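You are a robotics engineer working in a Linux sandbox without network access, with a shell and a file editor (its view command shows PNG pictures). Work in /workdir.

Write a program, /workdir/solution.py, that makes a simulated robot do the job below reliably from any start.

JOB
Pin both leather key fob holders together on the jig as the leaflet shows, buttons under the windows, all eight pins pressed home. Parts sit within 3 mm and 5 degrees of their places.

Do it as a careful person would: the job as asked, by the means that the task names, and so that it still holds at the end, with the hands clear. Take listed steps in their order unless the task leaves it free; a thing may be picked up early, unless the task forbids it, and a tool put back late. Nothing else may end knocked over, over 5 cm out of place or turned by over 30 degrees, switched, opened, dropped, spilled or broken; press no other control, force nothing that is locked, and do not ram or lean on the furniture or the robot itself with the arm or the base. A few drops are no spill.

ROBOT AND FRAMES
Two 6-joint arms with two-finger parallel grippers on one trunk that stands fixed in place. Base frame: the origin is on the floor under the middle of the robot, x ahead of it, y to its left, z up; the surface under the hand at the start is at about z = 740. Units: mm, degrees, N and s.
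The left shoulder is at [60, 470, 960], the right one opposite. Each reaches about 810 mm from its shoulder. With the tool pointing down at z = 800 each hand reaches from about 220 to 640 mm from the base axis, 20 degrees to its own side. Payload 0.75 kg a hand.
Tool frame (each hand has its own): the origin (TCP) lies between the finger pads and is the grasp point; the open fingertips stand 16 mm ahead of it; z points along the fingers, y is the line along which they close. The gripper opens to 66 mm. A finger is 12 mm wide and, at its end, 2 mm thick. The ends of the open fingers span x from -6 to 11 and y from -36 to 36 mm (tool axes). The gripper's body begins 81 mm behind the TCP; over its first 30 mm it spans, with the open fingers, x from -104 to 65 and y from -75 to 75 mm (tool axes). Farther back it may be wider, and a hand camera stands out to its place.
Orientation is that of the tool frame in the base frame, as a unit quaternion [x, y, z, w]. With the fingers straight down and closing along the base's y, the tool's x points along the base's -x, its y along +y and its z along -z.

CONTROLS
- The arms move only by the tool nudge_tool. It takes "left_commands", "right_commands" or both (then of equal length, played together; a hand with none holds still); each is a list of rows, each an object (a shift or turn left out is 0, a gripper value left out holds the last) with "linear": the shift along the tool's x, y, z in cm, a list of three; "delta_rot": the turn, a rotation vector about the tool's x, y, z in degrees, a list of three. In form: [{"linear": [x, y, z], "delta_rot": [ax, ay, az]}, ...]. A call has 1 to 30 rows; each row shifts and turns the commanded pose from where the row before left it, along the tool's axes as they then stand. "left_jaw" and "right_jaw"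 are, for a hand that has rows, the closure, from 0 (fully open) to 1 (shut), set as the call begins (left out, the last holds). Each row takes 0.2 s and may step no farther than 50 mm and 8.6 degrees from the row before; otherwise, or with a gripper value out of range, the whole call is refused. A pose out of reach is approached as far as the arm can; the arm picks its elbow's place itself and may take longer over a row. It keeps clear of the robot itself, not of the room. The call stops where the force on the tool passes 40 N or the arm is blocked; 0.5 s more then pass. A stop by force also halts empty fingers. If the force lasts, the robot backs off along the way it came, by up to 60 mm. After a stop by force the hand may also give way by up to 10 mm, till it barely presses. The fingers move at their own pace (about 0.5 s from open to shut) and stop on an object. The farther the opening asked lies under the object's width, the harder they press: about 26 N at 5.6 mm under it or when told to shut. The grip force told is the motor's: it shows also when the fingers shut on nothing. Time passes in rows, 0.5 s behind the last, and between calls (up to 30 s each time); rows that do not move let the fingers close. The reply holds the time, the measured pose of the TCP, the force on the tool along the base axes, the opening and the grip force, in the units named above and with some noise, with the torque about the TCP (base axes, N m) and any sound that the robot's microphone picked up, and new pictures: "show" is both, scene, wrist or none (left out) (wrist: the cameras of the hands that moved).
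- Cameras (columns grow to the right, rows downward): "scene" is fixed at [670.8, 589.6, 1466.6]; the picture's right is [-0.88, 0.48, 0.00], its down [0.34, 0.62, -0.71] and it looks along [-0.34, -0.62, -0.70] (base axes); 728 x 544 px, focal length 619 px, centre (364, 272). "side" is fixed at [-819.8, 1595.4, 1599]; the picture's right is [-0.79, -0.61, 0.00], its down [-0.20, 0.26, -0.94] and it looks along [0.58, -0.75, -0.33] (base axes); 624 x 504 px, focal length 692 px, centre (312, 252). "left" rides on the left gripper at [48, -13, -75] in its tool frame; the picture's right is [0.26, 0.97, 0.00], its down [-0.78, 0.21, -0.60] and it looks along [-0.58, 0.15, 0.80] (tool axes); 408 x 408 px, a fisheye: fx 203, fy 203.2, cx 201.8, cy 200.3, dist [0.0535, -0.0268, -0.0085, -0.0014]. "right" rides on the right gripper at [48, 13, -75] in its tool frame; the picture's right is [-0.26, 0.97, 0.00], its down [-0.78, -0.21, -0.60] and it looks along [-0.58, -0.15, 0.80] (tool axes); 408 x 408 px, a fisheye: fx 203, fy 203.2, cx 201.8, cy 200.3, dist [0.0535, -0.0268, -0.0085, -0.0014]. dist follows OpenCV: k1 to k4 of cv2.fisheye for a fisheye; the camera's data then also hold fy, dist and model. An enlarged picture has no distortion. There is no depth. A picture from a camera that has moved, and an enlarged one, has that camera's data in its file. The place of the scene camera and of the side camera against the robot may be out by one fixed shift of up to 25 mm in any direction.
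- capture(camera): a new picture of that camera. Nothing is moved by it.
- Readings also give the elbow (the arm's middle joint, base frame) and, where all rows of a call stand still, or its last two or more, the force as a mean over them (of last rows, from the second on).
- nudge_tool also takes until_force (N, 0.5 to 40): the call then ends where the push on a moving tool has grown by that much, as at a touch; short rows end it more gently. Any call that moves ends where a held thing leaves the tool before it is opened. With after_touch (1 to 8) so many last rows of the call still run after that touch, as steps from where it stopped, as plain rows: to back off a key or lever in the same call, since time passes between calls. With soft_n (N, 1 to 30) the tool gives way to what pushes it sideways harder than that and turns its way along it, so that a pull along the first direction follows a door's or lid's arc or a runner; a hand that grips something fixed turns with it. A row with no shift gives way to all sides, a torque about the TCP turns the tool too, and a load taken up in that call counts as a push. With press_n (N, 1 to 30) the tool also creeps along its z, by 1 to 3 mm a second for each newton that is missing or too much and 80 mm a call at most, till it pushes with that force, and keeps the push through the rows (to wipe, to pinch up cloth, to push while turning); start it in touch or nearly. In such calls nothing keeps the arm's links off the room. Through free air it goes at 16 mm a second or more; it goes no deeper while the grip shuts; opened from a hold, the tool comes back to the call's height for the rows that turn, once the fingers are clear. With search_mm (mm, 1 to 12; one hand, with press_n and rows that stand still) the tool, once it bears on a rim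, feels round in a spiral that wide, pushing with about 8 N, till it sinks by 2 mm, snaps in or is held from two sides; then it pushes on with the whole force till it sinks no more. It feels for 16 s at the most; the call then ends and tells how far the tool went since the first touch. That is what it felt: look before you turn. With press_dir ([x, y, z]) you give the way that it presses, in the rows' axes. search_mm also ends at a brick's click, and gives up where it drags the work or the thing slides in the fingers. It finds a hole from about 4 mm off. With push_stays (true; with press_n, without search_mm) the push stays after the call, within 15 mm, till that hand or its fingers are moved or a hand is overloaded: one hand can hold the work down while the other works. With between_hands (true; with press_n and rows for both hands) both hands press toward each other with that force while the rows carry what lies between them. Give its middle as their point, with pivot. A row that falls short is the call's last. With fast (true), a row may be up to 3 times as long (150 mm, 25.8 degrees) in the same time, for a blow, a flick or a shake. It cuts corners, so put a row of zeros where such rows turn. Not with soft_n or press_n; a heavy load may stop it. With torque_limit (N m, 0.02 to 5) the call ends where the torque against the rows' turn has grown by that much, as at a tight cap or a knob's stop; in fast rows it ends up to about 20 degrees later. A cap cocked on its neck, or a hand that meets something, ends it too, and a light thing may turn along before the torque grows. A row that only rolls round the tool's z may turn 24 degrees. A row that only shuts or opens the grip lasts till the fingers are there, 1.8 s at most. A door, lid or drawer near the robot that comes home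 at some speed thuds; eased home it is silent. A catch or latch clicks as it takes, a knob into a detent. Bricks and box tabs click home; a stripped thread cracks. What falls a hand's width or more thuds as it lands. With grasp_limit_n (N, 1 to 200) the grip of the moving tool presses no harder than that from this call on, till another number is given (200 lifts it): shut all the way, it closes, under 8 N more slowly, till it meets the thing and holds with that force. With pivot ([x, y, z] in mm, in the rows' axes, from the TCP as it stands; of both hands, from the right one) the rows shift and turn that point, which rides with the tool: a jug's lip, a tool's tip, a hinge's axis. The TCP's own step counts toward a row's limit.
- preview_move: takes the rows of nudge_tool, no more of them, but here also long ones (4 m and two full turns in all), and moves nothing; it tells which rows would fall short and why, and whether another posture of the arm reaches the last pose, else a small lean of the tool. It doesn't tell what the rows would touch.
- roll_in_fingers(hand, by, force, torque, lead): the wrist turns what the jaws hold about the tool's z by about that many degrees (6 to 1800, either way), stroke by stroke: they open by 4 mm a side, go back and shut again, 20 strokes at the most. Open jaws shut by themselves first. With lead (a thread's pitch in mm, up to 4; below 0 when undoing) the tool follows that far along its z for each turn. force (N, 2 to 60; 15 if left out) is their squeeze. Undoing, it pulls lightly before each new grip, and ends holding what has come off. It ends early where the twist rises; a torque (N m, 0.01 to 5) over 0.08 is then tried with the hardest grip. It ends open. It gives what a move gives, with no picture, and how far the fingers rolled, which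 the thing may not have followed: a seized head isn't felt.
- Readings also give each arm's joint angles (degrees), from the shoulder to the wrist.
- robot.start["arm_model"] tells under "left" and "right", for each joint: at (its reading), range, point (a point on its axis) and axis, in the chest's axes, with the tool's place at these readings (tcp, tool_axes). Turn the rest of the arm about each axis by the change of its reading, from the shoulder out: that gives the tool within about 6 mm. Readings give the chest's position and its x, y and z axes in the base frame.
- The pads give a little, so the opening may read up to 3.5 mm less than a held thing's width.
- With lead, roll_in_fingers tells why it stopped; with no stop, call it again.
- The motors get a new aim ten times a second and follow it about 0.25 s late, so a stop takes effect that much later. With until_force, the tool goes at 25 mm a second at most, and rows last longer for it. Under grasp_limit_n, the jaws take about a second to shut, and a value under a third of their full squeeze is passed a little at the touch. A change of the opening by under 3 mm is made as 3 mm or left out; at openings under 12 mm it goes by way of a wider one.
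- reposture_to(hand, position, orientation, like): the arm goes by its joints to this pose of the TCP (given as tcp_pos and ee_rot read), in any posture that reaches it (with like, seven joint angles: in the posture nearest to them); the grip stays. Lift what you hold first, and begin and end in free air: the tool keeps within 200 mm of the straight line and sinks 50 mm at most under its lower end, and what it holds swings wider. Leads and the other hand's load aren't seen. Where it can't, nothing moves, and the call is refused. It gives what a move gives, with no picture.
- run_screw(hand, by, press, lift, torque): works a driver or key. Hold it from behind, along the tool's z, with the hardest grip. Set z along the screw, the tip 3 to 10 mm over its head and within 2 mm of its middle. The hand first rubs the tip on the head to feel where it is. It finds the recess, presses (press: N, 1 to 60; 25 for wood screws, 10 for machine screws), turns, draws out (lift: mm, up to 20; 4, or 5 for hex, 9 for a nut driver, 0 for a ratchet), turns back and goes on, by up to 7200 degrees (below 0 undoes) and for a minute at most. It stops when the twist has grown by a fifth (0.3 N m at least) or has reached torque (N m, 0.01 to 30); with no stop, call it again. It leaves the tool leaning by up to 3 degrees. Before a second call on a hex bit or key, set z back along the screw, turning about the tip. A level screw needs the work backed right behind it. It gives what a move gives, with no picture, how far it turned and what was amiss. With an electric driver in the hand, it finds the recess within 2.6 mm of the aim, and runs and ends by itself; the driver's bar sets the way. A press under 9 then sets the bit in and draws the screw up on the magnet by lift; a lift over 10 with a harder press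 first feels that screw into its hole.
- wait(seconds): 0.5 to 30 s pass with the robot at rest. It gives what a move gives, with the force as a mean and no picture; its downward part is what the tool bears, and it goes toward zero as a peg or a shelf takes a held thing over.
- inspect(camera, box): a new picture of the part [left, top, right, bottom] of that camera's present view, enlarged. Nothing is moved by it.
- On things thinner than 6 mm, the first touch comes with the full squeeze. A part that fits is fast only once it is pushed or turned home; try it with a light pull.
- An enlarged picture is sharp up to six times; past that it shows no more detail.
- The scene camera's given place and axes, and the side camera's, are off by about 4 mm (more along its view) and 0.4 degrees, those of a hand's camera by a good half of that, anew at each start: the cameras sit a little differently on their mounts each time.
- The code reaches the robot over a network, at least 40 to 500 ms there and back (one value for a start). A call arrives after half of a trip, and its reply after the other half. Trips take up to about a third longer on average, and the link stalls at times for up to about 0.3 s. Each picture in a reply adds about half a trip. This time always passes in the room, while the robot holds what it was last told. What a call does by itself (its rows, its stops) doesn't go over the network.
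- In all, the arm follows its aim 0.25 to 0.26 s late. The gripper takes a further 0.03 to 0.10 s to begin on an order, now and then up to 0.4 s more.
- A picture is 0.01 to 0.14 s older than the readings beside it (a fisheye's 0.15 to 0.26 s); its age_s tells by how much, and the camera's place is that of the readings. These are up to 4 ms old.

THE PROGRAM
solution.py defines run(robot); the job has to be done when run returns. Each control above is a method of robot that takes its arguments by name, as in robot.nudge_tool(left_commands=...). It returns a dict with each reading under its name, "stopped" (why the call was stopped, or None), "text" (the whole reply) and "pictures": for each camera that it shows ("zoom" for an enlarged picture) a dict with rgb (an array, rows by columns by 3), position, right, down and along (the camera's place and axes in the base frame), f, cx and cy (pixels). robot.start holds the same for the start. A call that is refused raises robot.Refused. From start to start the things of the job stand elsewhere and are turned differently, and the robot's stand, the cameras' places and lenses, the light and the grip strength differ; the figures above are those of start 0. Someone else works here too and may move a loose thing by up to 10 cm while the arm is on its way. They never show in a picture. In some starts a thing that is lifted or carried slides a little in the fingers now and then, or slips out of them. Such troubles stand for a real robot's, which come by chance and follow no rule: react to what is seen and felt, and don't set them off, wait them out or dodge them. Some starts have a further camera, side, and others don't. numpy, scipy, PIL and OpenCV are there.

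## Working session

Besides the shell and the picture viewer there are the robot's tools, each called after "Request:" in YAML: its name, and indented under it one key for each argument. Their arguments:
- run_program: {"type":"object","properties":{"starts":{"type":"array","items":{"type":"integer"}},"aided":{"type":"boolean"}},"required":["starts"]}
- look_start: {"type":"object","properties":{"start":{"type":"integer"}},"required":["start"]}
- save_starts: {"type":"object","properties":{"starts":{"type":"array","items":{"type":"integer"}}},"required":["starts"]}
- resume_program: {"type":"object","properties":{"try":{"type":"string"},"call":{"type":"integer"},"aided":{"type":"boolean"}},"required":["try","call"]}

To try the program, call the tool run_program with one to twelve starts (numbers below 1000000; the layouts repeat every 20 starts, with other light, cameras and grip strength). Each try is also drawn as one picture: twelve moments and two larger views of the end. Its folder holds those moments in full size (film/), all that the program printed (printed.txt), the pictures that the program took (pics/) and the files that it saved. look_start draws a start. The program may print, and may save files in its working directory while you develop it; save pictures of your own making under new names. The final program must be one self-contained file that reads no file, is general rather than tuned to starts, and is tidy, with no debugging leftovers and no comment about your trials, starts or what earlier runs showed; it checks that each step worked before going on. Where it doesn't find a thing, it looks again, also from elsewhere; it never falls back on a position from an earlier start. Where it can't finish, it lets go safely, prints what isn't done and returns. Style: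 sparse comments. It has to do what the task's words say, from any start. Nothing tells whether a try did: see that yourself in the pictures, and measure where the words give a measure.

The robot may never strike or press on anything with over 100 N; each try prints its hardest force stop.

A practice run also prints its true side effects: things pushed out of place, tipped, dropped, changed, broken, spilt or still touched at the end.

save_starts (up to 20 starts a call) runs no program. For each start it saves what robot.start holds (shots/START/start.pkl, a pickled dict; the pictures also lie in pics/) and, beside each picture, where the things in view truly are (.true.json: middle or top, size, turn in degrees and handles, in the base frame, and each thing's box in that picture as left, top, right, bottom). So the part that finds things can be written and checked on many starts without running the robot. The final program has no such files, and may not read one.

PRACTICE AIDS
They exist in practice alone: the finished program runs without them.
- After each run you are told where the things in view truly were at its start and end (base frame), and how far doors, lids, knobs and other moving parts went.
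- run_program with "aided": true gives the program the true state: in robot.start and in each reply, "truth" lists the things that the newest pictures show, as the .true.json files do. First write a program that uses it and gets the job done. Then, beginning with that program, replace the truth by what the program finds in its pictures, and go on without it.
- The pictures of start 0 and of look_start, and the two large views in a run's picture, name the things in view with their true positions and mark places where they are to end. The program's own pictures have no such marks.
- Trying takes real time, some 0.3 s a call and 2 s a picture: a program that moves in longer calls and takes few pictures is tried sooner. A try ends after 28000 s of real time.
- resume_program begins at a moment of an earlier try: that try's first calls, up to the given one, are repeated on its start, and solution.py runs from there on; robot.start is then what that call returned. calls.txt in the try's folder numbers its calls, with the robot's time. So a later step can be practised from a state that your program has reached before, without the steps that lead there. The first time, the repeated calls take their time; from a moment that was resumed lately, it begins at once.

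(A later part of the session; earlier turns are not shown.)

```bash
cd /workdir; cat src/e_bench.py src/f_plan.py
```

```text
# ---------------------------------------------------------------- what is where

LYING = rot_y(90)


def sure(result, share=0.5, count=30):
    return result.share >= share and result.count >= count


class Bench:
    """The model of the bench, kept in step with what the cameras see."""

    def __init__(self, robot):
        self.robot = robot
        self.arms = [Arm(robot, "left"), Arm(robot, "right")]
        self.board = Body("board", board_shape(), pose())
        self.jig = Body("jig", jig_shape(), pose([-9, 0, NEST_Z]))
        self.fixed = [self.board, self.jig] + [Body("rack", rack_shape(), pose([-120, 279 * k, BOARD_Z])) for k in (1, -1)]
        self.fixed.append(Body("rests", rests_shape(), pose()))
        self.leaflet = Body("leaflet", leaflet_shape(), pose([190, -70, TABLE_Z + 2]))
        self.platform = Body("platform", platform_shape(), pose())
        self.parts = {}
        for k, colour in LEATHER.items():
            for kind, shape, y, z in (("plain shell", plain_shape(colour), 155, 765), ("welt", welt_shape(), 243, 759),
                                      ("window shell", window_shape(colour), 331, 759)):
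                self.parts[kind, k] = Body(kind, shape, pose([35, k * y, z]), k)
        self.loose = list(self.parts.values())
        for k, colour in REMOTE.items():
            self.parts["remote", k] = Body("remote", remote_shape(colour), pose([0, 0, BOARD_Z + 8.9]), k)
        self.pin_shape = pin_shape()

    @property
    def pins(self):
        return [body for body in self.loose if body.kind == "pin"]

    def bodies(self, arm=None):
        resting = [b for b in self.loose if all(b is not a.held for a in self.arms)]
        return self.fixed + [self.leaflet, self.platform] + resting + (arm.riders() if arm else [])

    def place_of(self, kind, side):
        return self.jig.pose @ pose([0, side * NEST_Y, LAYERS[kind]])

    def terrain(self, without=None):
        return Terrain([b for b in self.bodies() if b is not without])

    # ---- pictures

    def picture(self, arm, around=None):
        """A new picture from the hand: the whole of it, or enlarged around some points."""
        if around is None:
            view = View(self.robot.capture(camera=arm.side)["pictures"][arm.side])
        else:
            arm.lens.pose = arm.pose @ arm.camera
            uv = arm.lens.project(around)[0]
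            half = np.clip(np.ptp(uv, axis=0).max() / 2, 34, 150)
            middle = np.clip((uv.min(0) + uv.max(0)) / 2, half, arm.lens.size - half)
            box = [int(v) for v in (*(middle - half), *(middle + half))]
            view = View(self.robot.inspect(camera=arm.side, box=box)["pictures"]["zoom"])
        view.pose = arm.pose @ arm.camera
        return view

    def look(self, arm, around=None, skip=None, insist=True):
        """Takes a wide picture, and a close one if asked, and learns from them where the hand is."""
        marks = [b for b in self.bodies() if b in self.fixed or (b.kind in LAYERS and b is not skip)]
        arm.note(self.robot.wait(seconds=0.5))
        views = [self.picture(arm)]
        if not self.register(arm, views, marks, (0.7, 4, 10) if insist else (0.7, 2)) and insist:
            raise Trouble(f"the {arm.side} camera can't make out the bench")
        if around is not None:
            views.append(self.picture(arm, around() if callable(around) else around))
        return views

    def sharpen(self, arm, views, marks):
        """Learns from a close picture just where the hand is against these marks."""
        calibration, scene, T = arm.calibration, self.bodies(arm), arm.pose
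        calibration.doubt(0.3)
        result = fit_camera(views[1:], marks, scene, T[:3, 3], calibration.spread(arm.q), 3, arm.riders())
        if sure(result, 0.45, 30):
            calibration.learn(arm.q, views[1].pose @ inv(arm.camera), result.information)
        for view in views:
            view.pose = arm.pose @ arm.camera

    def register(self, arm, views, marks, doubts):
        calibration = arm.calibration
        for doubt in doubts:
            calibration.doubt(doubt)
            scene, T = self.bodies(arm), arm.pose
            result = fit_camera(views, marks, scene, T[:3, 3], calibration.spread(arm.q), 4, arm.riders())
            if sure(result, 0.45, 60) or sure(result, 0.8, 30):
                calibration.learn(arm.q, views[0].pose @ inv(arm.camera), result.information)
                return True
            for view in views:
                view.pose = T @ arm.camera
        return False

    def measure_fingers(self, arm):
        """Finds how the camera sits against the fingertips."""
        tips = apply(arm.pose, box((-8, 14), (-40, 40), (2, 18)))
        view = self.picture(arm, tips)
        scene, T = self.bodies(arm), arm.pose
        result = fit_camera([view], arm.fingers, scene, view.pose[:3, 3].copy(), spread_of(2.5, 0.25), 4)
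        if not sure(result, 0.5, 80):
            raise Trouble(f"the {arm.side} camera can't make out its fingers")
        arm.camera = inv(T) @ view.pose

    def measure_hold(self, arm, views):
        """Finds how the held thing sits in the fingers. Returns whether it could."""
        body, before = arm.held, arm.hold
        for shift, angle in ((1.5, 3), (5, 12)):
            arm.hold = before
            scene, T = self.bodies(arm), arm.pose
            spread = np.kron(np.eye(2), T[:3, :3]) @ spread_of([shift, 0.5, shift], [0.5 * angle, angle, 0.5 * angle])
            if sure(fit_body(views, body, scene, spread, 4, apply(T, PAD)), 0.55, 25):
                arm.hold = inv(T) @ body.pose
                return True
        return False

    # ---- finding things

    def find_kit(self, view):
        """Finds the board with its kit in a picture, wherever it lies in front of the robot."""
        kit, best = self.fixed + self.loose, (Fit(), view.read)
        starts = [(x, y, 0) for x in range(380, 661, 40) for y in range(-160, 161, 40)]
        for start in sorted(starts, key=lambda p: math.dist(p, (500, -40, 0))):
            view.pose = shifted(view.read, -np.array(start))
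            result = fit_camera([view], kit, kit, self.jig.at, spread_of([20, 20, 12], [0.5, 0.5, 3]), 4)
            if result.count > best[0].count:
                best = result, view.pose
            if sure(result, 0.6, 200):
                break
        if not sure(best[0], 0.4, 150):
            return False
        M = view.read @ inv(best[1])
        M = pose([*apply(M, BOARD_Z * UP)[:2], 0], rot_z(yaw_of(M)))
        for body in kit + [self.leaflet]:
            body.pose = M @ body.pose
        view.pose = M @ best[1]
        return True

    def find_leaflet(self, views):
        tries = []
        for x in (160, 195, 230):
            for y in range(-200, 121, 64):
                self.leaflet.pose = self.board.pose @ pose([x, y, TABLE_Z + 2])
                spread = spread_of([18, 30, 0.1], [0.01, 0.01, 5])
                tries.append((fit_body(views, self.leaflet, self.bodies(), spread).count, self.leaflet.pose))
        self.leaflet.pose = max(tries, key=lambda t: t[0])[1]

    def refit(self, arm, views, body, shift, angle, rounds=3):
        """Fits a thing that lies about, within the freedom that its lying leaves it."""
        level = abs(lean_of(body.pose) - 90 * (body.kind == "pin")) < 2
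        tilt = (1 if body.kind == "pin" else 0.3 + 0.1 * angle) if level else 0.7 * angle
        spread = spread_of([shift, shift, 0.3 + (0.05 if level else 0.4) * shift], [tilt, tilt, angle])
        return fit_body(views, body, self.bodies(arm), spread, rounds)

    def guesses(self, body, place, view):
        """The ways in which a thing spotted at this place may be lying."""
        terrain, eye, rind = self.terrain(body), view.pose[:3, 3], rind_of(body.shape)
        ray, turns = unit(place[:3, 3] - eye), [place[:3, :3], rot_z(180) @ place[:3, :3]]
        near = apply(place, np.vstack([rind, rind * [-1, -1, -1]]) * 1.2)
        floor = terrain.under(near)
        if np.ptp(floor) > 3:
            uphill = np.r_[(floor - floor.mean()) @ near[:, :2], 0]
            for R, angle in [(R, angle) for R in turns for angle in (14, 30)]:
                turns.append(turn(angle * unit(np.cross(-R[:, 2] if body.kind == "pin" else uphill, UP))) @ R)
        poses = []
        for R in turns + [rot_y(180)] * (body.kind == "pin"):
            for dx, dy in ((0, 0), (-6, -6), (-6, 6), (6, -6), (6, 6)):
                at = place[:3, 3]
                for _ in range(2):
                    z = terrain.lowered(body.shape, pose(at + [dx, dy, 0], R))[2, 3]
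                    at = eye + ray * (z - eye[2]) / ray[2]
                if all(M[1] is not R or abs(M[0][2] - z) > 4 for M in poses):
                    poses.append((at, R))
        return [pose(at, R) for at, R in poses]

    def confirm(self, arm, body, place, wide):
        """Looks closely at a place where a thing was spotted, and puts it in the model if it is there."""
        before, body.pose = body.pose, place
        radius = np.linalg.norm(corners_of(body) - body.at, axis=1).max()
        view = self.picture(arm, body.at + radius * np.vstack([np.eye(3), -np.eye(3)]))
        tries = []
        for body.pose in self.guesses(body, place, wide):
            result = self.refit(arm, [view], body, 3, 9, 4)
            tries.append((result.count * result.share, result, body.pose))
        _, result, body.pose = max(tries, key=lambda t: t[0])
        twin = any(b is not body and b.kind == body.kind and math.dist(b.at, body.at) < 9 for b in self.loose)
        if twin or not sure(result, 0.5, 25):
            body.pose = before
            return False
        if body not in self.loose:
            self.loose.append(body)
        return True

    def seek(self, arm, view, body, most=1):
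        """Looks in a wide picture for a thing that is not in the model, or for more pins."""
        rest = {"pin": 752, "remote": BOARD_Z + 8.9, "plain shell": 760}.get(body.kind, 755)
        probe = Body(body.kind, body.shape, pose([0, 0, rest], LYING if body.kind == "pin" else np.eye(3)))
        scene, eye, misses = self.bodies(arm), view.pose[:3, 3], 0
        for place in spot(view, probe, scene, *(self.board.at[:2] + [[-260, -520], [260, 520]])):
            ray = unit(place[:3, 3] - eye)
            first = scene[cast(scene, eye, ray[None])[1][0]]
            if first.kind in ("finger", "palm", "platform", "leaflet") or ray[2] > -0.55:
                continue
            if any(np.linalg.norm(np.cross(b.at - eye, ray)) < 8 for b in self.loose if b.kind == body.kind):
                continue
            if self.confirm(arm, body, place, view):
                body, most = Body("pin", self.pin_shape, pose()), most - 1
            else:
                misses += 1
            if most == 0 or misses == (5 if probe.kind == "pin" else 2):
                return

    @property
    def missing(self):
        return [body for body in self.parts.values() if body not in self.loose]

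    def seek_missing(self, arm, view):
        for body in self.missing:
            self.seek(arm, view, body)
        if len(self.pins) < 8:
            self.seek(arm, view, Body("pin", self.pin_shape, pose()), 8 - len(self.pins))


# ---------------------------------------------------------------- choosing grasps and ways

# For each way to pinch a part: the fingers' turn on it, the width, the height of their lowest corner, a cost.
PINCHES = {"plain shell": [(0, 58, -0.7, 0)], "welt": [(0, 58, 0.6, 0)], "window shell": [(0, 41.5, 3.7, 0)],
           "remote": [(0, 35, -1.5, 0), (90, 58, -1.5, 3)]}
STOP_COST, DEAD_END_COST = 12, 40


def grid(*ranges):
    return [a.ravel().astype(float) for a in np.meshgrid(*ranges, indexing="ij")]


class Grasps:
    """Poses of the tool in a thing's own axes, each with the width pinched, the opening and a cost."""

    def __init__(self, tools, width, opening, cost):
        self.tools = tools
        self.width, self.opening, self.cost = (a + np.zeros(tools.shape[:-2]) for a in (width, opening, cost))

    def __getitem__(self, i):
        return Grasps(self.tools[i], self.width[i], self.opening[i], self.cost[i])


def part_grasps(kind):
    reach = {"remote": 6, "window shell": 12}.get(kind, 24)
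    alongs, sways = ((-1, 0, 1), (-30, -15, 0, 15, 30)) if kind == "remote" else ((-1, -0.5, 0, 0.5, 1), [0])
    way, tilt, roll, along, sway, wide = grid(range(len(PINCHES[kind])), range(-55, 56, 5), (0, 180), alongs, sways, (1, 0))
    yaw, width, low, cost = np.array(PINCHES[kind])[way.astype(int)].T
    across = hinge(2, yaw) @ hinge(0, sway)
    R = across @ hinge(1, 180 - tilt) @ hinge(2, roll)
    a = np.radians(tilt)
    tip = np.column_stack([along * reach - 4 * (kind == "welt") + 2 * np.sin(a), 0 * a, low + 5 * np.abs(np.sin(a))])
    view = np.abs(tilt + np.where(roll > 0, -25, 25))
    cost = cost + view / 25 + np.abs(along) * 1.5 + 2 * (1 - wide)
    return Grasps(pose(np.einsum("nij,nj->ni", across, tip) - R @ PAD, R), width,
                  np.minimum(width + np.where(wide, 14, 5), 66), cost)


def pin_grasps(bends, rolls):
    """The fingers take the head, and point along the needle or off it by bend."""
    bend, roll, depth, wide = grid(bends, rolls, (3.2, 2), (1, 0))
    R = hinge(1, 180 - bend) @ hinge(2, roll)
    cost = np.abs(bend - 58) / 15 + 2 * (3.2 - depth) + 2 * (1 - wide)
    return Grasps(pose(-np.einsum("nij,nj->ni", R, PAD - np.outer(depth, UP)), R), 12.2, np.where(wide, 23, 17), cost)


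@functools.lru_cache(None)
def grasps_for(kind, last_leg):
    if kind != "pin":
        return part_grasps(kind)
    if last_leg:
        return pin_grasps((35, 45, 52, 60), [180])
    return pin_grasps((35, 45, 52, 60, 68, 76, 90, 105, 120, 135, 150), (0, 180))


def touches(rolls):
    """The shut fingertips from all sides, with their lowest point on the origin."""
    heading, tilt, roll = grid(range(0, 360, 15), range(0, 51, 10), rolls)
    R = tool_axes(heading, tilt, roll)
    lowest = PAD - np.sign(R[:, 2].round(3)) * [5, 1.5, 0]
    return Grasps(pose(-np.einsum("nij,nj->ni", R, lowest), R), 0, 0, np.abs(tilt - 12) / 15 + np.abs(roll - 180) / 90)


def spun_like(place, other):
    """A pin's pose, spun about its own axis to be as near as can be to another."""
    x = place[:3, :3].T @ other[:3, 0]
    return place @ pose(R=rot_z(math.degrees(math.atan2(x[1], x[0]))))


def variants(body, place):
    """All the poses that come to the same for this thing."""
    if body.kind != "pin":
        return place[None]
    return spun_like(place, pose(R=LYING)) @ pose(R=hinge(2, np.arange(0.0, 360, 10)))


def strain(arm, T):
    """A cost for tool poses that rises near the arm's limits; also the hover above must be in reach."""
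    cost, down = np.full(T.shape[:-2], np.inf), T[..., 2, 2] < -0.15
    room = np.minimum(*(arm.chain.room(arm.calibration.joints_for(shifted(T[down], h * UP))) for h in (0, 40)))
    cost[down] = np.where(room > 5, (np.maximum(24 - room, 0) / 8) ** 2, np.inf)
    return cost + 12 * np.abs(T[..., 2, 1])


def cheapest(arm, terrain, T, opening, cost=0.0, slack=0.2):
    """For each row of tool poses, the cost and the number of the best that is in reach and clear."""
    cost, opening, rows = cost + strain(arm, T), np.broadcast_to(opening, T.shape[:2]), np.arange(len(T))
    checked = np.isinf(cost)
    while True:
        best = cost.argmin(1)
        i = np.flatnonzero(~checked[rows, best])
        if not len(i):
            return cost[rows, best], best
        j = best[i]
        clear, wider = (terrain.clearance(arm, T[i, j], opening[i, j], k) for k in (0, 2))
        cost[i, j] += np.where(clear > -slack, (wider < clear - 2) + 3 * np.maximum(-clear, 0), np.inf)
        checked[i, j] = True


def free_places(bench, terrain, body):
    """Poses in which the thing can lie on the board, well clear of all else."""
    x, y, yaw = grid((-135, -105, -75, -45, 0, 45, 80), range(-320, 321, 40), range(0, 360, 30))
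    R = LYING if body.kind == "pin" else np.eye(3)
    rind = rind_of(body.shape)
    places = bench.board.pose @ pose(np.column_stack([x, y, 0 * x + BOARD_Z - (rind @ R[2]).min()]), hinge(2, yaw) @ R)
    points = rind[::len(rind) // 60] @ np.swapaxes(places[:, :3, :3], 1, 2) + places[:, None, :3, 3]
    return places[(terrain.under(points, 6).max(1) < BOARD_Z + 1) & (terrain.under(points).min(1) > BOARD_Z - 1)]


class Leg:
    """One carry of a thing: from source to place, which is its goal or else a stop on the way."""

    def __init__(self, cost, arm, body, grasp, source, place, last):
        self.cost, self.arm, self.body, self.grasp = cost, arm, body, grasp
        self.source, self.place, self.last = source, place, last


class Planner:
    """Finds the next leg that brings one of some like things to a goal."""

    def __init__(self, bench, bodies, goal):
        self.bench, self.bodies, like = bench, bodies, bodies[0]
        self.goals, self.last_grasps = variants(like, goal), grasps_for(like.kind, True)
        self.here, self.there = bench.terrain(), Terrain(bench.bodies() + [Body(like.kind, like.shape, goal)])
        self.around = {body: bench.terrain(body) if body.kind == "pin" else self.here for body in bodies}

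    def reach(self, arm, terrain, places, grasps, extra=0.0, slack=0.2):
        return cheapest(arm, terrain, places @ grasps.tools[:, None], grasps.opening[:, None], extra, slack)

    def finishes(self):
        return {arm: self.reach(arm, self.there, self.goals, self.last_grasps) for arm in self.bench.arms}

    def stops(self):
        """Free places on the board, each with the cost of going on from there."""
        places = free_places(self.bench, self.here, self.bodies[0])
        onward = np.full(len(places), DEAD_END_COST, float)
        for arm, (finish, _) in self.finishes.items():
            cost = finish + self.last_grasps.cost
            good = np.argsort(cost)[:8]
            grasps = self.last_grasps[good]
            onward = np.minimum(onward, cheapest(arm, self.here, places[:, None] @ grasps.tools, grasps.opening, cost[good])[0])
        return places, onward + STOP_COST + np.linalg.norm(places[:, :2, 3] - self.bench.jig.at[:2], axis=1) / 200

    def leg(self, arm, body, grasps, last, slack):
        sources, start = variants(body, body.pose), 0.0
        if arm.held is not body:
            start, source = self.reach(arm, self.around[body], sources, grasps, 0.0, slack)
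        cost = grasps.cost + start
        good = np.argsort(cost)[:min(np.isfinite(cost).sum(), 10000 if last else 60)]
        if not len(good):
            return None
        places, extra = (self.goals, 0.0) if last else self.stops
        end, place = self.reach(arm, self.there if last else self.here, places, grasps[good], extra, slack)
        k = np.argmin(cost[good] + end)
        source = None if arm.held is body else sources[source[good[k]]]
        return Leg(cost[good[k]] + end[k], arm, body, grasps[good[k]], source, places[place[k]], last)

    def best(self, choices, slacks):
        for slack in slacks:
            legs = []
            for last in (True, False):
                if last or not any(leg.cost < STOP_COST + 3 for leg in legs):
                    legs += filter(None, (self.leg(arm, body, grasps, last, slack) for arm, body, grasps in choices(last)))
            if any(np.isfinite(leg.cost) for leg in legs):
                return min(legs, key=lambda leg: leg.cost)
        return None

    def fetch(self):
        return self.best(lambda last: [(arm, body, grasps_for(body.kind, last))
                                       for arm in self.bench.arms for body in self.bodies], (0.2, 0.8))

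    def go_on(self, arm, opening, may_finish):
        """The leg for what the hand holds, as it holds it."""
        grasps = Grasps(inv(arm.hold)[None], arm.gap, opening, 0)
        return self.best(lambda last: [(arm, arm.held, grasps)] * (may_finish or not last), (1.5, 4, 10))


def best_touch(bench, terrain, points, rolls):
    """The cost, the arm and the pose about the origin for shut fingertips that can touch all these points."""
    tips, found = touches(rolls), []
    for arm in bench.arms:
        cost = tips.cost + sum(cheapest(arm, terrain, shifted(tips.tools, p)[:, None], 0)[0] for p in points)
        found.append((cost.min(), arm, tips.tools[cost.argmin()]))
    return min(found, key=lambda f: f[0])


def plan_drag(bench, body, avoid):
    """How a fingertip on a hemmed-in thing can draw it into the open: cost, arm, tool, start and shift."""
    terrain, rind = bench.terrain(body), apply(body.pose, rind_of(body.shape))
    knob = apply(body.pose, [-10 * (body.kind == "remote"), 0, 0])
    top = rind[np.argmax(rind[:, 2] - 0.15 * np.linalg.norm(rind[:, :2] - knob[:2], axis=1))]
    options, floor = [], rind[:, 2].min()
    for shift in hinge(2, np.arange(0.0, 360, 30))[:, :, 0] * 28:
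        blocked = max((terrain.under(rind + k * shift) - rind[:, 2]).max() for k in (0.2, 0.4, 0.7))
        near = [np.minimum(terrain.under(knob + k * shift, level) - floor, 25) for k in (0.5, 0.9) for level in (5, 6, 7)]
        tried = sum(np.dot(unit(shift), unit(other)) > 0.8 for other in avoid)
        options.append((4 * np.clip(blocked - 1, 0, 8) + np.abs(near).mean() + 6 * tried + shift[0] / 28, shift))
    found = []
    for worth, shift in sorted(options, key=lambda o: o[0])[:3]:
        cost, arm, tool = best_touch(bench, terrain, [top, top + shift], (90, 180, 270))
        found.append((cost + worth, arm, tool, top, shift))
    return min(found, key=lambda f: f[0])


def travel(bench, arm, q, **options):
    """Goes to these joint angles, lifting the arm at its shoulder wherever the way is not clear."""
    load = apply(arm.hold, rind_of(arm.held.shape)) if arm.held else ()
    steps = np.array([arm.q] + arm.line(arm.q, q, 20))
    ends = arm.calibration.true_pose(steps)
    reach = np.linalg.norm(ends[:, :2, 3] - arm.chain.shoulder[:2], axis=1)
    clear = bench.terrain().clearance(arm, ends, 66 if not arm.held else arm.gap, 3, load)
    lift = np.degrees(np.maximum(20 - clear, 0) / reach)
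    lift = np.maximum.reduce([lift, np.r_[lift[1:], 0], np.r_[0, lift[:-1]]])
    steps[:, 1] -= lift
    path = list(steps[int(lift[0] == 0):]) + [q] * bool(lift[-1])
    if arm.follow(path, **options):
        raise Trouble(f"the {arm.side} arm was stopped on its way")
```

```bash
cd /workdir; cat src/b_model.py src/c_vision.py
```

```text
# ---------------------------------------------------------------- the kit's shapes

# Colours as a share of the board's.
COLOURS = {
    "board": (1, 1, 1), "table": (.5, .6, .52), "wood": (.78, .6, .42), "ply": (.7, .55, .35),
    "nest": (.7, .72, .77), "label": (.33, .4, .55), "tan": (1, .76, .49), "green": (.28, .41, .31),
    "brown": (.6, .42, .33), "rack": (.97, .72, .48), "black": (.2, .2, .2), "blue": (.26, .33, .5),
    "red": (1.15, .4, .3), "white": (1.25, 1.25, 1.25), "brass": (.8, .6, .24), "steel": (.85, .85, .85),
    "finger": (.15, .15, .15), "paper": (1.35, 1.3, 1.2)}
LOG_COLOUR = {name: np.log(c) for name, c in COLOURS.items()}

TABLE_Z, BOARD_Z, NEST_Z, NEST_Y = 740.0, 752.0, 784.0, 56.0
BOARD_X, BOARD_Y = (-165.0, 115.0), 380.0
HOLES = [(x, y) for x in (36.5, -36.5) for y in (21.5, -21.5)]
FLANGE, WELT = 2.5, 5.0
LAYERS = {"plain shell": 1.2, "remote": 6.8, "welt": 3.4, "window shell": 8.7}
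LEATHER = {1: "tan", -1: "green"}
REMOTE = {1: "black", -1: "blue"}
PIN_RADIUS, PIN_TOP, PIN_COLLAR, PIN_TIP = 6.1, 6.5, -16.0, -34.5
PAD = np.array([3.5, 0.0, 16.0])  # middle of the fingertips' ends, in tool axes


def planes_of(points):
    eq = ConvexHull(points).equations
    eq = eq[np.unique(np.round(eq, 3) + 0.0, axis=0, return_index=True)[1]]
    return eq[:, :3], -eq[:, 3]


def prism(a, b, r, z0, z1, centre=(0, 0)):
    return np.vstack([outline(a, b, r, z0, centre, 3), outline(a, b, r, z1, centre, 3)])


class Solid:
    """A convex piece, perhaps with a convex pocket. A smooth one is seen by its silhouette."""

    def __init__(self, points, colour, pocket=None, smooth=False):
        self.points, self.colour, self.smooth = np.array(points, float), colour, smooth
        self.normals, self.offsets = planes_of(self.points)
        self.pocket = None if pocket is None else planes_of(pocket)
        self.centre = (self.points.min(0) + self.points.max(0)) / 2
        self.radius = np.linalg.norm(self.points - self.centre, axis=1).max()

    def hit(self, origin, rays):
        """Distance along each ray to this solid (inf for a miss) and the normal there."""
        near, far, face, _ = clip_rays(self.normals, self.offsets, origin, rays)
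        normal = self.normals[face]
        if self.pocket is not None:
            p_near, p_far, _, p_face = clip_rays(*self.pocket, origin, rays)
            inside = (p_near < near) & (p_far > near)
            near = np.where(inside, p_far, near)
            normal = np.where(inside[:, None], -self.pocket[0][p_face], normal)
        return np.where((near < far) & (near > 0), near, np.inf), normal


def clip_rays(normals, offsets, origin, rays):
    slope = rays @ normals.T
    slope[np.abs(slope) < 1e-9] = 1e-9
    t = (offsets - normals @ origin) / slope
    entering, leaving = np.where(slope < 0, t, -np.inf), np.where(slope > 0, t, np.inf)
    i, j, rows = entering.argmax(1), leaving.argmin(1), np.arange(len(rays))
    return entering[rows, i], leaving[rows, j], i, j


class Shape:
    """Solids, and the lines on them that show as edges. A line with an ink encloses a flat mark.

    The bulk, where given, is what the hands keep off in place of the solids.
    """

    def __init__(self):
        self.solids, self.lines, self.bulk = [], [], None

    def add(self, solid):
        self.solids.append(solid)
        return self

    def line(self, loop, ink=None, step=1.0):
        points, directions = along_loop(loop, step)
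        self.lines.append((points, directions, ink, np.linalg.norm(np.ptp(loop, axis=0))))
        return self

    def block(self, a, b, r, z0, z1, colour, centre=(0, 0), pocket=None, foot=True, step=1.0):
        cut = None if pocket is None else prism(*pocket[:3], pocket[3], z1 + 1, centre)
        self.add(Solid(prism(a, b, r, z0, z1, centre), colour, cut))
        self.line(outline(a, b, r, z1, centre), step=step)
        if foot:
            self.line(outline(a, b, r, z0, centre), step=step)
        if pocket is not None:
            self.line(outline(*pocket[:3], z1, centre), step=step)
        return self

    def holes(self, places, z, colour, r=1.6):
        for place in places:
            self.line(ring(r, z, place), LOG_COLOUR[colour] - 0.8, 0.5)
        return self


def platform_shape():
    return Shape().add(Solid(box((-300, 205), (-620, 620), (TABLE_Z, 845)), "finger"))


def board_shape():
    middle, half = sum(BOARD_X) / 2, (BOARD_X[1] - BOARD_X[0]) / 2
    s = Shape().add(Solid(prism(700, 900, 0, TABLE_Z - 20, TABLE_Z), "table"))
    s.block(half, BOARD_Y, 0, BOARD_Z - 0.3, BOARD_Z, "board", (middle, 0), foot=False, step=3)
    return s.add(Solid(prism(half, BOARD_Y, 0, TABLE_Z, BOARD_Z - 0.3, (middle, 0)), "ply"))


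def rack_shape():
    s = Shape().block(12, 74, 0, 0, 21.2, "rack", foot=False, step=2)
    return s.holes([(0, y) for y in (-57, -19, 19, 57)], 21.2, "rack", 1.7)


def rests_shape():
    """The blocks that the leather parts lie on at first."""
    s = Shape()
    for k in (1, -1):
        s.block(20, 12, 0, BOARD_Z, 759, "rack", (35, 155.3 * k), foot=False, step=2)
        for x, y in ((-1.5, 243.3), (71.5, 243.3), (-1.5, 331.3), (71.5, 331.3)):
            s.block(4, 14.7, 0, BOARD_Z, 759, "rack", (x, y * k), foot=False, step=2)
    return s


def jig_shape():
    """Its origin lies between the nests, level with their tops."""
    s = Shape().block(60, 100, 0, -31, -27.5, "black", (-6, 0), step=2)
    s.add(Solid(np.vstack([prism(58.6, 98.6, 0, -27.5, -16, (-6, 0)), outline(57, 97, 0, -14.2, (-6, 0))]),
                "wood", smooth=True))
    s.line(outline(5.2, 18.4, 0, -13.7, (-56, 0)), LOG_COLOUR["label"])
    for y in (NEST_Y, -NEST_Y):
        s.block(44, 29, 10, -14, 0, "nest", (0, y), (32.8, 21.3, 8, -6.5))
        s.holes([(hx, y + hy) for hx, hy in HOLES], 0, "nest", 1.5)
    return s


def plain_shape(colour):
    s = Shape().block(44, 29, 10, 0, FLANGE, colour, pocket=(29.7, 18.2, 7, -3.3))
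    boss = np.vstack([prism(32.25, 20.75, 8, -4.5, 0), outline(30.75, 19.25, 7, -6, n=3)])
    s.add(Solid(boss, colour, prism(29.7, 18.2, 7, -3.3, 1)))
    return s.holes(HOLES, FLANGE, colour)


def welt_shape():
    s = Shape().block(44, 29, 10, 0, WELT, "brown", pocket=(29.7, 18.2, 7, -1))
    s.block(8, 7, 3, 0, WELT, "brown", (-48, 0)).holes(HOLES, WELT, "brown")
    s.bulk = [solid.points for solid in s.solids] + [ring(13, WELT, (-64, 0))]
    return s


def window_shape(colour):
    s = Shape().block(44, 29, 10, 0, FLANGE, colour).holes(HOLES, FLANGE, colour)
    dome = np.vstack([prism(32.25, 20.75, 8, FLANGE, 10), outline(30.25, 18.75, 7, 12, n=3)])
    s.add(Solid(dome, colour, prism(8.1, 13, 4, 0, 13, (14.8, 0))))
    return s.line(outline(8.1, 13, 4, 11.7, (14.8, 0)))


def remote_shape(colour):
    body = [outline(22.1 + 6.9 * math.cos(t), 10.5 + 6.9 * math.cos(t), 0.7 + 6.9 * math.cos(t),
                    side * (2 + 6.9 * math.sin(t)), n=5)
            for side in (1, -1) for t in np.radians(np.linspace(0, 90, 6))]
    s = Shape().add(Solid(np.vstack(body), colour, smooth=True))
    for y, ink in ((5.67, "red"), (-5.67, "white")):
        s.line(outline(5.05, 4.6, 2.4, 9.6, (14.6, y)), LOG_COLOUR[ink], 0.7)
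    return s


def pin_shape():
    """Its z runs from the tip to the head, its origin is the middle of the head."""
    s = Shape()
    head = [(5.15, PIN_TOP), (6, 5.5), (PIN_RADIUS, 4.5), (PIN_RADIUS, -4.8), (5.7, -5.8), (2.8, -7.7)]
    for colour, profile in (("brass", head), ("brass", [(2.75, -7.7), (2.75, -11.9)]),
                            ("brass", [(2.75, -11.9), (3.85, -13.7), (3.85, PIN_COLLAR)]),
                            ("steel", [(1.12, PIN_COLLAR), (1.12, -29.7), (0.12, PIN_TIP)])):
        s.add(Solid(np.vstack([ring(r, z, n=20) for r, z in profile]), colour, smooth=True))
    return s


def leaflet_shape():
    """Its origin is the middle of its lower edge."""
    lean = pose(R=rot_y(30))
    s = Shape().add(Solid(apply(lean, box((0, 2), (-218, 218), (0, 291))), "paper"))
    s.line(apply(lean, [[0, -218, 0], [0, 218, 0], [0, 218, 291], [0, -218, 291]]), step=4)
    s.bulk = [apply(lean, box((-12, 2), (-235, 235), (z, z + 8))) for z in range(0, 310, 8)]
    return s


def box(xs, ys, zs):
    return np.array([[x, y, z] for x in xs for y in ys for z in zs], float)


def finger_shape(side):
    """In tool axes, for shut jaws; the first solid is the wedge that grips."""
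    def section(back):
        return box((PAD[0] + 5 + 0.2 * back, PAD[0] - 5 - 0.35 * back),
                   (side * (0.1 * back - 0.13), side * (1.5 + 0.455 * back)), [PAD[2] - back])
    s = Shape().add(Solid(np.vstack([section(0), section(62)]), "finger", smooth=True))
    knuckle = [[20 + 11.5 * math.cos(t), side * y, -53 + 11.5 * math.sin(t)] for t in np.arange(10) * np.pi / 5
               for y in (7, 34)]
    return s.add(Solid(np.vstack([knuckle, box((-29, 27), (side * 6, side * 34), (-48, -80))]), "finger"))


def palm_shape(side):
    s = Shape().add(Solid(box((-24, 27), (-77, 77), (-78, -104)), "finger"))
    s.add(Solid(box((-35, 35), (-35, 35), (-104, -230)), "finger"))
    s.add(Solid([[x, y, z] for y in (-28, 28) for x, z in ((-107, -96), (-122, -124), (-80, -146), (-20, -130),
                                                           (-20, -100))], "finger"))
    return s.add(Solid(box((27, 64), (-13 * side - 13, -13 * side + 13), (-70, -100)), "finger"))


class Body:
    def __init__(self, kind, shape, place, side=0):
        self.kind, self.shape, self.pose, self.side = kind, shape, place, side

    def __str__(self):
        return f"{self.shape.solids[0].colour} {self.kind}"

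    @property
    def at(self):
        return self.pose[:3, 3]


def corners_of(body, margin=0.0):
    points = np.vstack([solid.points for solid in body.shape.solids])
    return apply(body.pose, box(*zip(points.min(0) - margin, points.max(0) + margin)))


def surface_of(solids, step=1.5):
    points = []
    for solid in solids:
        for corner in solid.points[ConvexHull(solid.points).simplices]:
            n = int(np.ptp(corner, axis=0).max() / step) + 1
            a, b = np.triu_indices(n + 1)
            points.append(np.column_stack([a, b - a, n - b]) / n @ corner)
    return np.vstack(points)


# ---------------------------------------------------------------- keeping clear

MARGINS = np.array([1, 2, 3, 5, 8, 12, 18, 26])


@functools.lru_cache(None)
def rind_of(shape):
    points = surface_of(shape.solids)
    return points[np.unique(np.floor(points / 2.5), axis=0, return_index=True)[1]]


@functools.lru_cache(None)
def skin_of(shape):
    """Points over a part of the hand, closer together near the fingertips, each with its margin's number."""
    points = surface_of(shape.solids)
    level = np.searchsorted(MARGINS, np.minimum(0.4 + 0.06 * np.linalg.norm(points - PAD, axis=1), 8))
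    cells = np.column_stack([np.floor(points / (1.2 + 1.3 * MARGINS[level])[:, None]), level])
    order = np.argsort(-np.linalg.norm(points - points.mean(0), axis=1))
    keep = order[np.unique(cells[order], axis=0, return_index=True)[1]]
    return points[keep], level[keep]


class Terrain:
    """The height of whatever stands at each place, as it is and grown by a range of margins."""
    CORNER, SIZE = np.array([0, -700]), (900, 1400)

    def __init__(self, bodies):
        self.height = np.full(self.SIZE, TABLE_Z, np.float32)
        hulls = [apply(b.pose, points) for b in bodies for points in b.shape.bulk or [s.points for s in b.shape.solids]]
        for hull in sorted(hulls, key=lambda h: h[:, 2].max()):
            edge = cv2.convexHull(np.rint((hull[:, :2] - self.CORNER)[:, ::-1]).astype(np.int32))
            cv2.fillConvexPoly(self.height, edge, float(hull[:, 2].max()))

    def grown(self):
        maps = [self.height]
        for step in np.diff(MARGINS, prepend=0):
            maps.append(cv2.dilate(maps[-1], cv2.getStructuringElement(cv2.MORPH_ELLIPSE, (2 * step + 1,) * 2)))
        return np.array(maps[1:])

    def under(self, points, level=None):
        cell = np.clip(np.rint(points[..., :2] - self.CORNER).astype(int), 0, np.array(self.SIZE) - 1)
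        i, j = cell[..., 0], cell[..., 1]
        return self.height[i, j] if level is None else self.grown[level, i, j]

    def lowered(self, shape, place):
        """The pose moved up or down till the shape rests on something."""
        points = apply(place, rind_of(shape))
        return shifted(place, (self.under(points) - points[:, 2]).max() * UP)

    def clearance(self, arm, T, opening, wider=0, load=()):
        """How far the hand at each pose may sink before it comes within its margins of something."""
        parts = [skin_of(body.shape) for body in arm.fingers + [arm.palm]]
        parts.append((np.reshape(load, (-1, 3)), np.full(len(load), 2)))
        points, level = (np.concatenate(a) for a in zip(*parts))
        spread = np.repeat([f.side / 2 for f in arm.fingers] + [0, 0], [len(part[0]) for part in parts])
        opening, gaps = np.broadcast_to(opening, len(T)), [np.zeros(0)]
        for k in range(0, len(T), 200):
            M = T[k:k + 200]
            X = points @ np.swapaxes(M[:, :3, :3], 1, 2) + M[:, None, :3, 3]
            X += np.outer(opening[k:k + 200], spread)[..., None] * M[:, None, :3, 1]
            gaps.append((X[..., 2] - self.under(X, np.minimum(level + wider, 7)) - 0.6 * MARGINS[level]).min(1))
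        return np.concatenate(gaps)


# ---------------------------------------------------------------- fitting the model to pictures

class View:
    """A picture with its lens, and the camera's pose as read and as it is now believed to be."""

    def __init__(self, picture):
        self.rgb = np.asarray(picture["rgb"]).astype(np.float32)
        self.size = np.array(self.rgb.shape[1::-1])
        self.focal = np.array([picture["f"], picture.get("fy", picture["f"])], float)
        self.centre = np.array([picture["cx"], picture["cy"]], float)
        self.dist = picture["dist"] if picture.get("model") == "fisheye" else None
        u, _, vt = np.linalg.svd(np.column_stack([picture["right"], picture["down"], picture["along"]]))
        self.read = pose(picture["position"], u @ vt)
        self.pose = self.read.copy()

    def bend(self, angle):
        k, a2 = self.dist, angle * angle
        return angle * (1 + a2 * (k[0] + a2 * (k[1] + a2 * (k[2] + a2 * k[3]))))

    def project(self, X):
        """Pixels of points in the base frame, and whether each is in the picture."""
        X = (np.asarray(X, float) - self.pose[:3, 3]) @ self.pose[:3, :3]
        side = np.hypot(X[..., 0], X[..., 1]) + 1e-9
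        angle = np.arctan2(side, X[..., 2])
        capped = np.minimum(angle, 1.3)
        radius = np.tan(capped) if self.dist is None else self.bend(capped)
        uv = X[..., :2] * (radius / side)[..., None] * self.focal + self.centre
        return uv, (angle < 1.08) & np.all((uv > 3) & (uv < self.size - 3), axis=-1)

    def rays(self, uv):
        """Unit rays through pixels, in the base frame."""
        xy = (np.asarray(uv, float) - self.centre) / self.focal
        radius = np.linalg.norm(xy, axis=-1) + 1e-9
        if self.dist is None:
            angle = np.arctan(radius)
        else:
            table = np.linspace(0, 1.3, 400)
            angle = np.interp(radius, self.bend(table), table)
        d = np.concatenate([xy * (np.sin(angle) / radius)[..., None], np.cos(angle)[..., None]], axis=-1)
        return d @ self.pose[:3, :3].T

    def on_plane(self, uv, z):
        d = self.rays(uv)
        return self.pose[:3, 3] + d * ((z - self.pose[2, 3]) / np.minimum(d[..., 2], -1e-3))[..., None]

    def sample(self, uv):
        uv = (uv - 0.5).astype(np.float32)
        return cv2.remap(self.rgb, uv[..., 0], uv[..., 1], cv2.INTER_LINEAR, borderMode=cv2.BORDER_REPLICATE)


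def cast(bodies, origin, rays):
    """What each ray meets first: distance, number of the body, expected log colour."""
    depth, owner, colour = np.full(len(rays), np.inf), np.full(len(rays), -1), np.zeros((len(rays), 3))
    for k, body in enumerate(bodies):
        R = body.pose[:3, :3]
        o, d = (origin - body.at) @ R, rays @ R
        for solid in body.shape.solids:
            to = solid.centre - o
            i = np.flatnonzero(to @ to - np.maximum(d @ to, 0) ** 2 < solid.radius ** 2)
            if len(i):
                t, normal = solid.hit(o, d[i])
                first = t < depth[i]
                i = i[first]
                depth[i], owner[i] = t[first], k
                shade = 0.0 if solid.smooth else 0.4 * (np.clip(normal[first] @ R[2], 0, 1)[:, None] - 1)
                colour[i] = LOG_COLOUR[solid.colour] + shade
    return depth, owner, colour


def silhouette(solid, eye):
    local = (solid.points - eye) @ frame_along(solid.centre - eye)
    flat = (1000 * local[:, :2] / np.maximum(local[:, 2:], 1)).astype(np.float32)
    return along_loop(solid.points[cv2.convexHull(flat, returnPoints=False)[:, 0]], 0.6)


TONE = np.array([[1 / 3, 1 / 3, 1 / 3], [1, -1, 0], [0, 1, -1]]) / np.array([[0.25], [0.1], [0.1]])


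class Edges:
    """Visible edge points of some bodies in a view, each with a search line across it."""

    def __init__(self, view, bodies, scene, reach, spacing=5.0):
        self.view, eye = view, view.pose[:3, 3]
        X, D, ink, size, who, line = [], [], [], [], [], []
        for body in bodies:
            lines = body.shape.lines + [silhouette(s, apply(inv(body.pose), eye)) + (None, 99)
                                        for s in body.shape.solids if s.smooth]
            for n, (points, directions, mark, extent) in enumerate(lines):
                X.append(apply(body.pose, points))
                D.append(directions @ body.pose[:3, :3].T)
                ink.append(np.broadcast_to(np.nan if mark is None else mark, (len(points), 3)))
                size.append(np.full(len(points), extent))
                who.append(np.full(len(points), scene.index(body)))
                line.append(np.full(len(points), n))
        X, D, ink, size, who, line = (np.concatenate(a) for a in (X, D, ink, size, who, line))
        uv, seen = view.project(X)
        marked = ~np.isnan(ink[:, 0])
        distance = np.linalg.norm(X - eye, axis=1)
        seen &= size * view.focal[0] / distance > 7
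        run = np.cumsum(np.minimum(np.linalg.norm(np.diff(uv, axis=0, prepend=uv[:1]), axis=1)
                                   * np.where(marked, 2, 1), spacing) / spacing).astype(int)
        i = np.flatnonzero(seen & (np.diff(run, prepend=-1) > 0))
        X, D, ink, who, line, uv, marked, distance = (a[i] for a in (X, D, ink, who, line, uv, marked, distance))
        tangent = unit(view.project(X + 0.05 * D)[0] - uv)
        across = np.column_stack([tangent[:, 1], -tangent[:, 0]])
        inward = view.project(X + 0.05 * np.cross(UP, D))[0] - uv
        across[marked & (np.sum(inward * across, 1) < 0)] *= -1
        n = len(X)
        depth, owner, colour = cast(scene, eye, view.rays(np.vstack([uv + 1.5 * across, uv - 1.5 * across])))
        depth, owner = depth.reshape(2, n), owner.reshape(2, n)
        step = np.where(marked[:, None], ink, colour[:n]) - colour[n:]
        slack = 1.5 + 6 * distance / view.focal[0]
        mine = (owner == who) & (np.abs(depth - distance) < np.where(marked, slack, slack + 5))
        keep = mine.any(0) & (depth.min(0) > distance - slack - np.where(marked, 0, 5)) & (owner.min(0) >= 0)
        keep &= np.linalg.norm(step @ TONE.T, axis=1) > 0.5
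        self.X, self.uv, self.across, self.tangent = X[keep], uv[keep], across[keep], tangent[keep]
        self.who, self.line, self.marked = who[keep], line[keep], marked[keep]
        self.offsets = np.arange(-reach, reach + 1.0)
        if keep.any():
            self.measure(step[keep] @ TONE.T)

    def __len__(self):
        return len(self.X)

    def measure(self, expected):
        """How well each place on each search line matches the expected change of colour."""
        t = np.arange(self.offsets[0] - 2, self.offsets[-1] + 3)
        line = self.uv[:, None] + t[None, :, None] * self.across[:, None]
        side = np.where(self.marked, 0.4, 1.2)[:, None, None] * self.tangent[:, None]
        rgb = sum(self.view.sample(line + k * side) for k in (-1, 0, 1)) / 3
        tone = np.log(rgb + 6) @ TONE.T
        change = tone[:, 4:] - tone[:, :-4]
        strength = np.linalg.norm(expected, axis=1)[:, None]
        agree = np.einsum("ntc,nc->nt", change, expected) / strength
        cosine = agree / (np.linalg.norm(change, axis=2) + 1e-6)
        self.score = np.clip(agree / np.maximum(0.6 * strength, 0.8), 0, 1) * np.clip(cosine, 0, 1) ** 2
        slope = np.linalg.norm(rgb[:, 2:] - rgb[:, :-2], axis=2)
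        before, middle, after = slope[:, :-2], slope[:, 1:-1], slope[:, 2:]
        peak = (middle >= before) & (middle > after)
        self.places = self.offsets + np.where(peak, 0.5 * (before - after) / np.minimum(before - 2 * middle + after, -1e-6), 0)
        self.peaks = np.where(peak, self.score, 0)

    def jacobian(self, centre):
        """Pixels across the edge for each mm and degree that the points move about centre."""
        g = np.column_stack([np.sum((self.view.project(self.X + 0.05 * e)[0] - self.uv) * self.across, 1) / 0.05
                             for e in np.eye(3)])
        return np.hstack([g, np.radians(np.cross(self.X - centre, g))])


def search(edges, J, spread, rng):
    """The motion, within the prior's spread, that lays most edge points on matching edges."""
    score, reach = np.vstack([e.score for e in edges]), int(edges[0].offsets[-1])
    pick = rng.permutation(len(J))[:450]
    score, A = score[pick].astype(np.float32), (J[pick] @ spread).astype(np.float32)
    rows = np.arange(len(A))[None]
    mean, root = np.zeros(spread.shape[1]), np.eye(spread.shape[1])
    for _ in range(9):
        width = float(np.clip(0.3 * np.sqrt(np.median(np.sum((A @ root) ** 2, 1))), 0.7, 6))
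        field = cv2.GaussianBlur(cv2.dilate(score, np.ones((1, 2 * int(width) + 1))), (0, 1), width)
        field[:, [0, -1]] = field.mean(1, keepdims=True)
        z = mean + rng.standard_normal((700, len(mean))) @ root.T
        index = np.clip(np.rint(z.astype(np.float32) @ A.T), -reach, reach).astype(int) + reach
        merit = field[rows, index].mean(1) - 0.003 * np.sum(z * z, 1)
        best = z[np.argsort(-merit)[:35]]
        mean, root = best.mean(0), np.linalg.cholesky(1.3 * np.cov(best.T) + 1e-6 * np.eye(len(mean)))
    return mean


class Fit:
    """Outcome of a fit: share of edge points matched, their number, and the pose's information."""

    def __init__(self, share=0.0, count=0, information=None, centre=None):
        self.share, self.count, self.centre = share, count, centre
        self.information = np.zeros((6, 6)) if information is None else information


def fit(views, bodies, scene, centre, spread, move, rounds=3):
    """Finds the motion of the bodies against the views; move(M) carries out each step of it.

    The columns of spread are one standard deviation of the motion (shift, turn about centre).
    """
    rng = np.random.default_rng(0)
    total, result = np.zeros(spread.shape[1]), Fit()
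    for k in range(rounds):
        reach = 5
        if k < rounds - 1:
            probe = [Edges(v, bodies, scene, 1, 15) for v in views]
            wander = [np.linalg.norm(e.jacobian(centre) @ spread, axis=1) for e in probe if len(e)]
            if not wander:
                return Fit()
            reach = int(np.clip(2.5 * np.percentile(np.concatenate(wander), 80) / 4 ** k, 5, 90))
        edges = [e for e in (Edges(v, bodies, scene, reach) for v in views) if len(e)]
        if sum(map(len, edges)) < 8:
            return Fit()
        J = np.vstack([e.jacobian(centre) for e in edges])
        places, peaks = np.vstack([e.places for e in edges]), np.vstack([e.peaks for e in edges])
        A, rows = J @ spread, np.arange(len(J))
        z = search(edges, J, spread / 4 ** k, rng) / 4 ** k if reach > 6 else np.zeros(len(total))
        for width in (3, 2.5, 2, 1.5, 1.2, 1, 1):
            miss = places - (A @ z)[:, None]
            liking = peaks / (1 + (miss / width) ** 2) ** 2
            j = liking.argmax(1)
            w = 0.3 * liking[rows, j]
            z = np.linalg.solve((A.T * w) @ A + np.eye(len(z)), (A.T * w) @ places[rows, j] - total)
        total += z
        move(twist(spread @ z, centre))
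        matched = (np.abs(miss[rows, j]) < 1.5) & (peaks[rows, j] > 0.25)
        result = Fit(matched.mean(), int(matched.sum()), (J.T * w) @ J, centre)
    return result


def spread_of(shift, angle):
    return np.diag(np.r_[np.broadcast_to(shift, 3), np.broadcast_to(angle, 3)].astype(float))


def fit_camera(views, bodies, scene, centre, spread, rounds=3, riders=()):
    """Moves the views, and the bodies that ride with them, until they see the bodies where they are."""
    def move(M):
        for thing in (*views, *riders):
            thing.pose = inv(M) @ thing.pose
    return fit(views, bodies, scene, centre, spread, move, rounds)


def fit_body(views, body, scene, spread, rounds=3, centre=None):
    def move(M):
        body.pose = M @ body.pose
    others = [b for b in scene if b is not body]
    return fit(views, [body], others + [body], body.at.copy() if centre is None else centre, spread, move, rounds)


def board_colour(view, scene):
    """The log colour of the board in this picture, which everything else is judged against."""
    uv = (np.mgrid[0:1:40j, 0:1:40j].reshape(2, -1).T * 0.9 + 0.05) * view.size
    colour = cast(scene, view.pose[:3, 3], view.rays(uv))[2]
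    seen = np.log(view.sample(uv[None])[0] + 6) - colour
    on_board = np.all(np.abs(colour) < 0.01, axis=1) & view.project(view.pose[:3, 3] + view.rays(uv))[1]
    return np.median(seen[on_board] if on_board.sum() > 20 else seen, axis=0)


def spot(view, body, scene, low, high):
    """Poses between two corners on the bench where the picture has the body's colour in the body's form."""
    cell, solid = 1.5, body.shape.solids[0]
    level = body.at[2] + solid.centre[2] * body.pose[2, 2]
    x, y = np.meshgrid(np.arange(low[0], high[0], cell), np.arange(low[1], high[1], cell), indexing="ij")
    uv, seen = view.project(np.stack([x, y, np.full(x.shape, level)], -1))
    off = np.log(view.sample(uv) + 6) - board_colour(view, scene) - LOG_COLOUR[solid.colour]
    yellower = off[..., 1] - off[..., 2]
    if solid.colour == "brass":
        yellower = np.minimum(yellower - 0.1, 0)
    unlike = (off.mean(-1) / 0.6) ** 2 + ((off[..., 0] - off[..., 1]) / 0.2) ** 2 + (yellower / 0.25) ** 2
    likeness = (np.exp(-unlike / 2) * seen).astype(np.float32)
    for known in scene:
        if known.kind == "pin" or known.kind in LAYERS:
            cover = np.zeros(x.shape, np.uint8)
            for part in known.shape.solids:
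                rays = apply(known.pose, part.points) - view.pose[:3, 3]
                on_level = view.pose[:2, 3] + rays[:, :2] * (level - view.pose[2, 3]) / np.minimum(rays[:, 2:], -1)
                cv2.fillConvexPoly(cover, cv2.convexHull(((on_level - low)[:, ::-1] / cell).astype(np.int32)), 1)
            likeness[cv2.dilate(cover, np.ones((5, 5))) > 0] *= 0 if known.kind == body.kind else 0.6

    n = int(np.linalg.norm(solid.points, axis=1).max() / cell) + 12
    grid = np.mgrid[-n:n + 1, -n:n + 1, 0:1].reshape(3, -1).T * cell
    scores, yaws = [], np.arange(0, 360, 15)
    for yaw in yaws:
        turned = Body(body.kind, body.shape, pose(R=rot_z(yaw) @ body.pose[:3, :3]))
        _, owner, colour = cast([turned], 1000 * UP, unit(grid - 1000 * UP))
        hue = colour - LOG_COLOUR[solid.colour]
        inside = ((owner == 0) & (np.ptp(hue, axis=1) < 0.01)).reshape(2 * n + 1, -1).astype(np.float32)
        around = cv2.dilate(inside, np.ones((9, 9))) - cv2.dilate(inside, np.ones((3, 3)))
        scores.append(cv2.filter2D(likeness, -1, inside / inside.sum() - around / around.sum()))
    best = np.max(scores, axis=0)
    if solid.colour == "brass":
        too_wide = cv2.blur(likeness, (25, 25)) > 0.3
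        best[cv2.dilate(too_wide.astype(np.uint8), np.ones((31, 31))) > 0] *= 0.3
    while best.max() > 0.18:
        i, j = np.unravel_index(best.argmax(), best.shape)
        yaw = yaws[np.argmax([s[i, j] for s in scores])]
        yield pose([x[i, j], y[i, j], body.at[2]], rot_z(yaw) @ body.pose[:3, :3])
        best[np.hypot(x - x[i, j], y - y[i, j]) < 0.6 * solid.radius + 5] = 0
```

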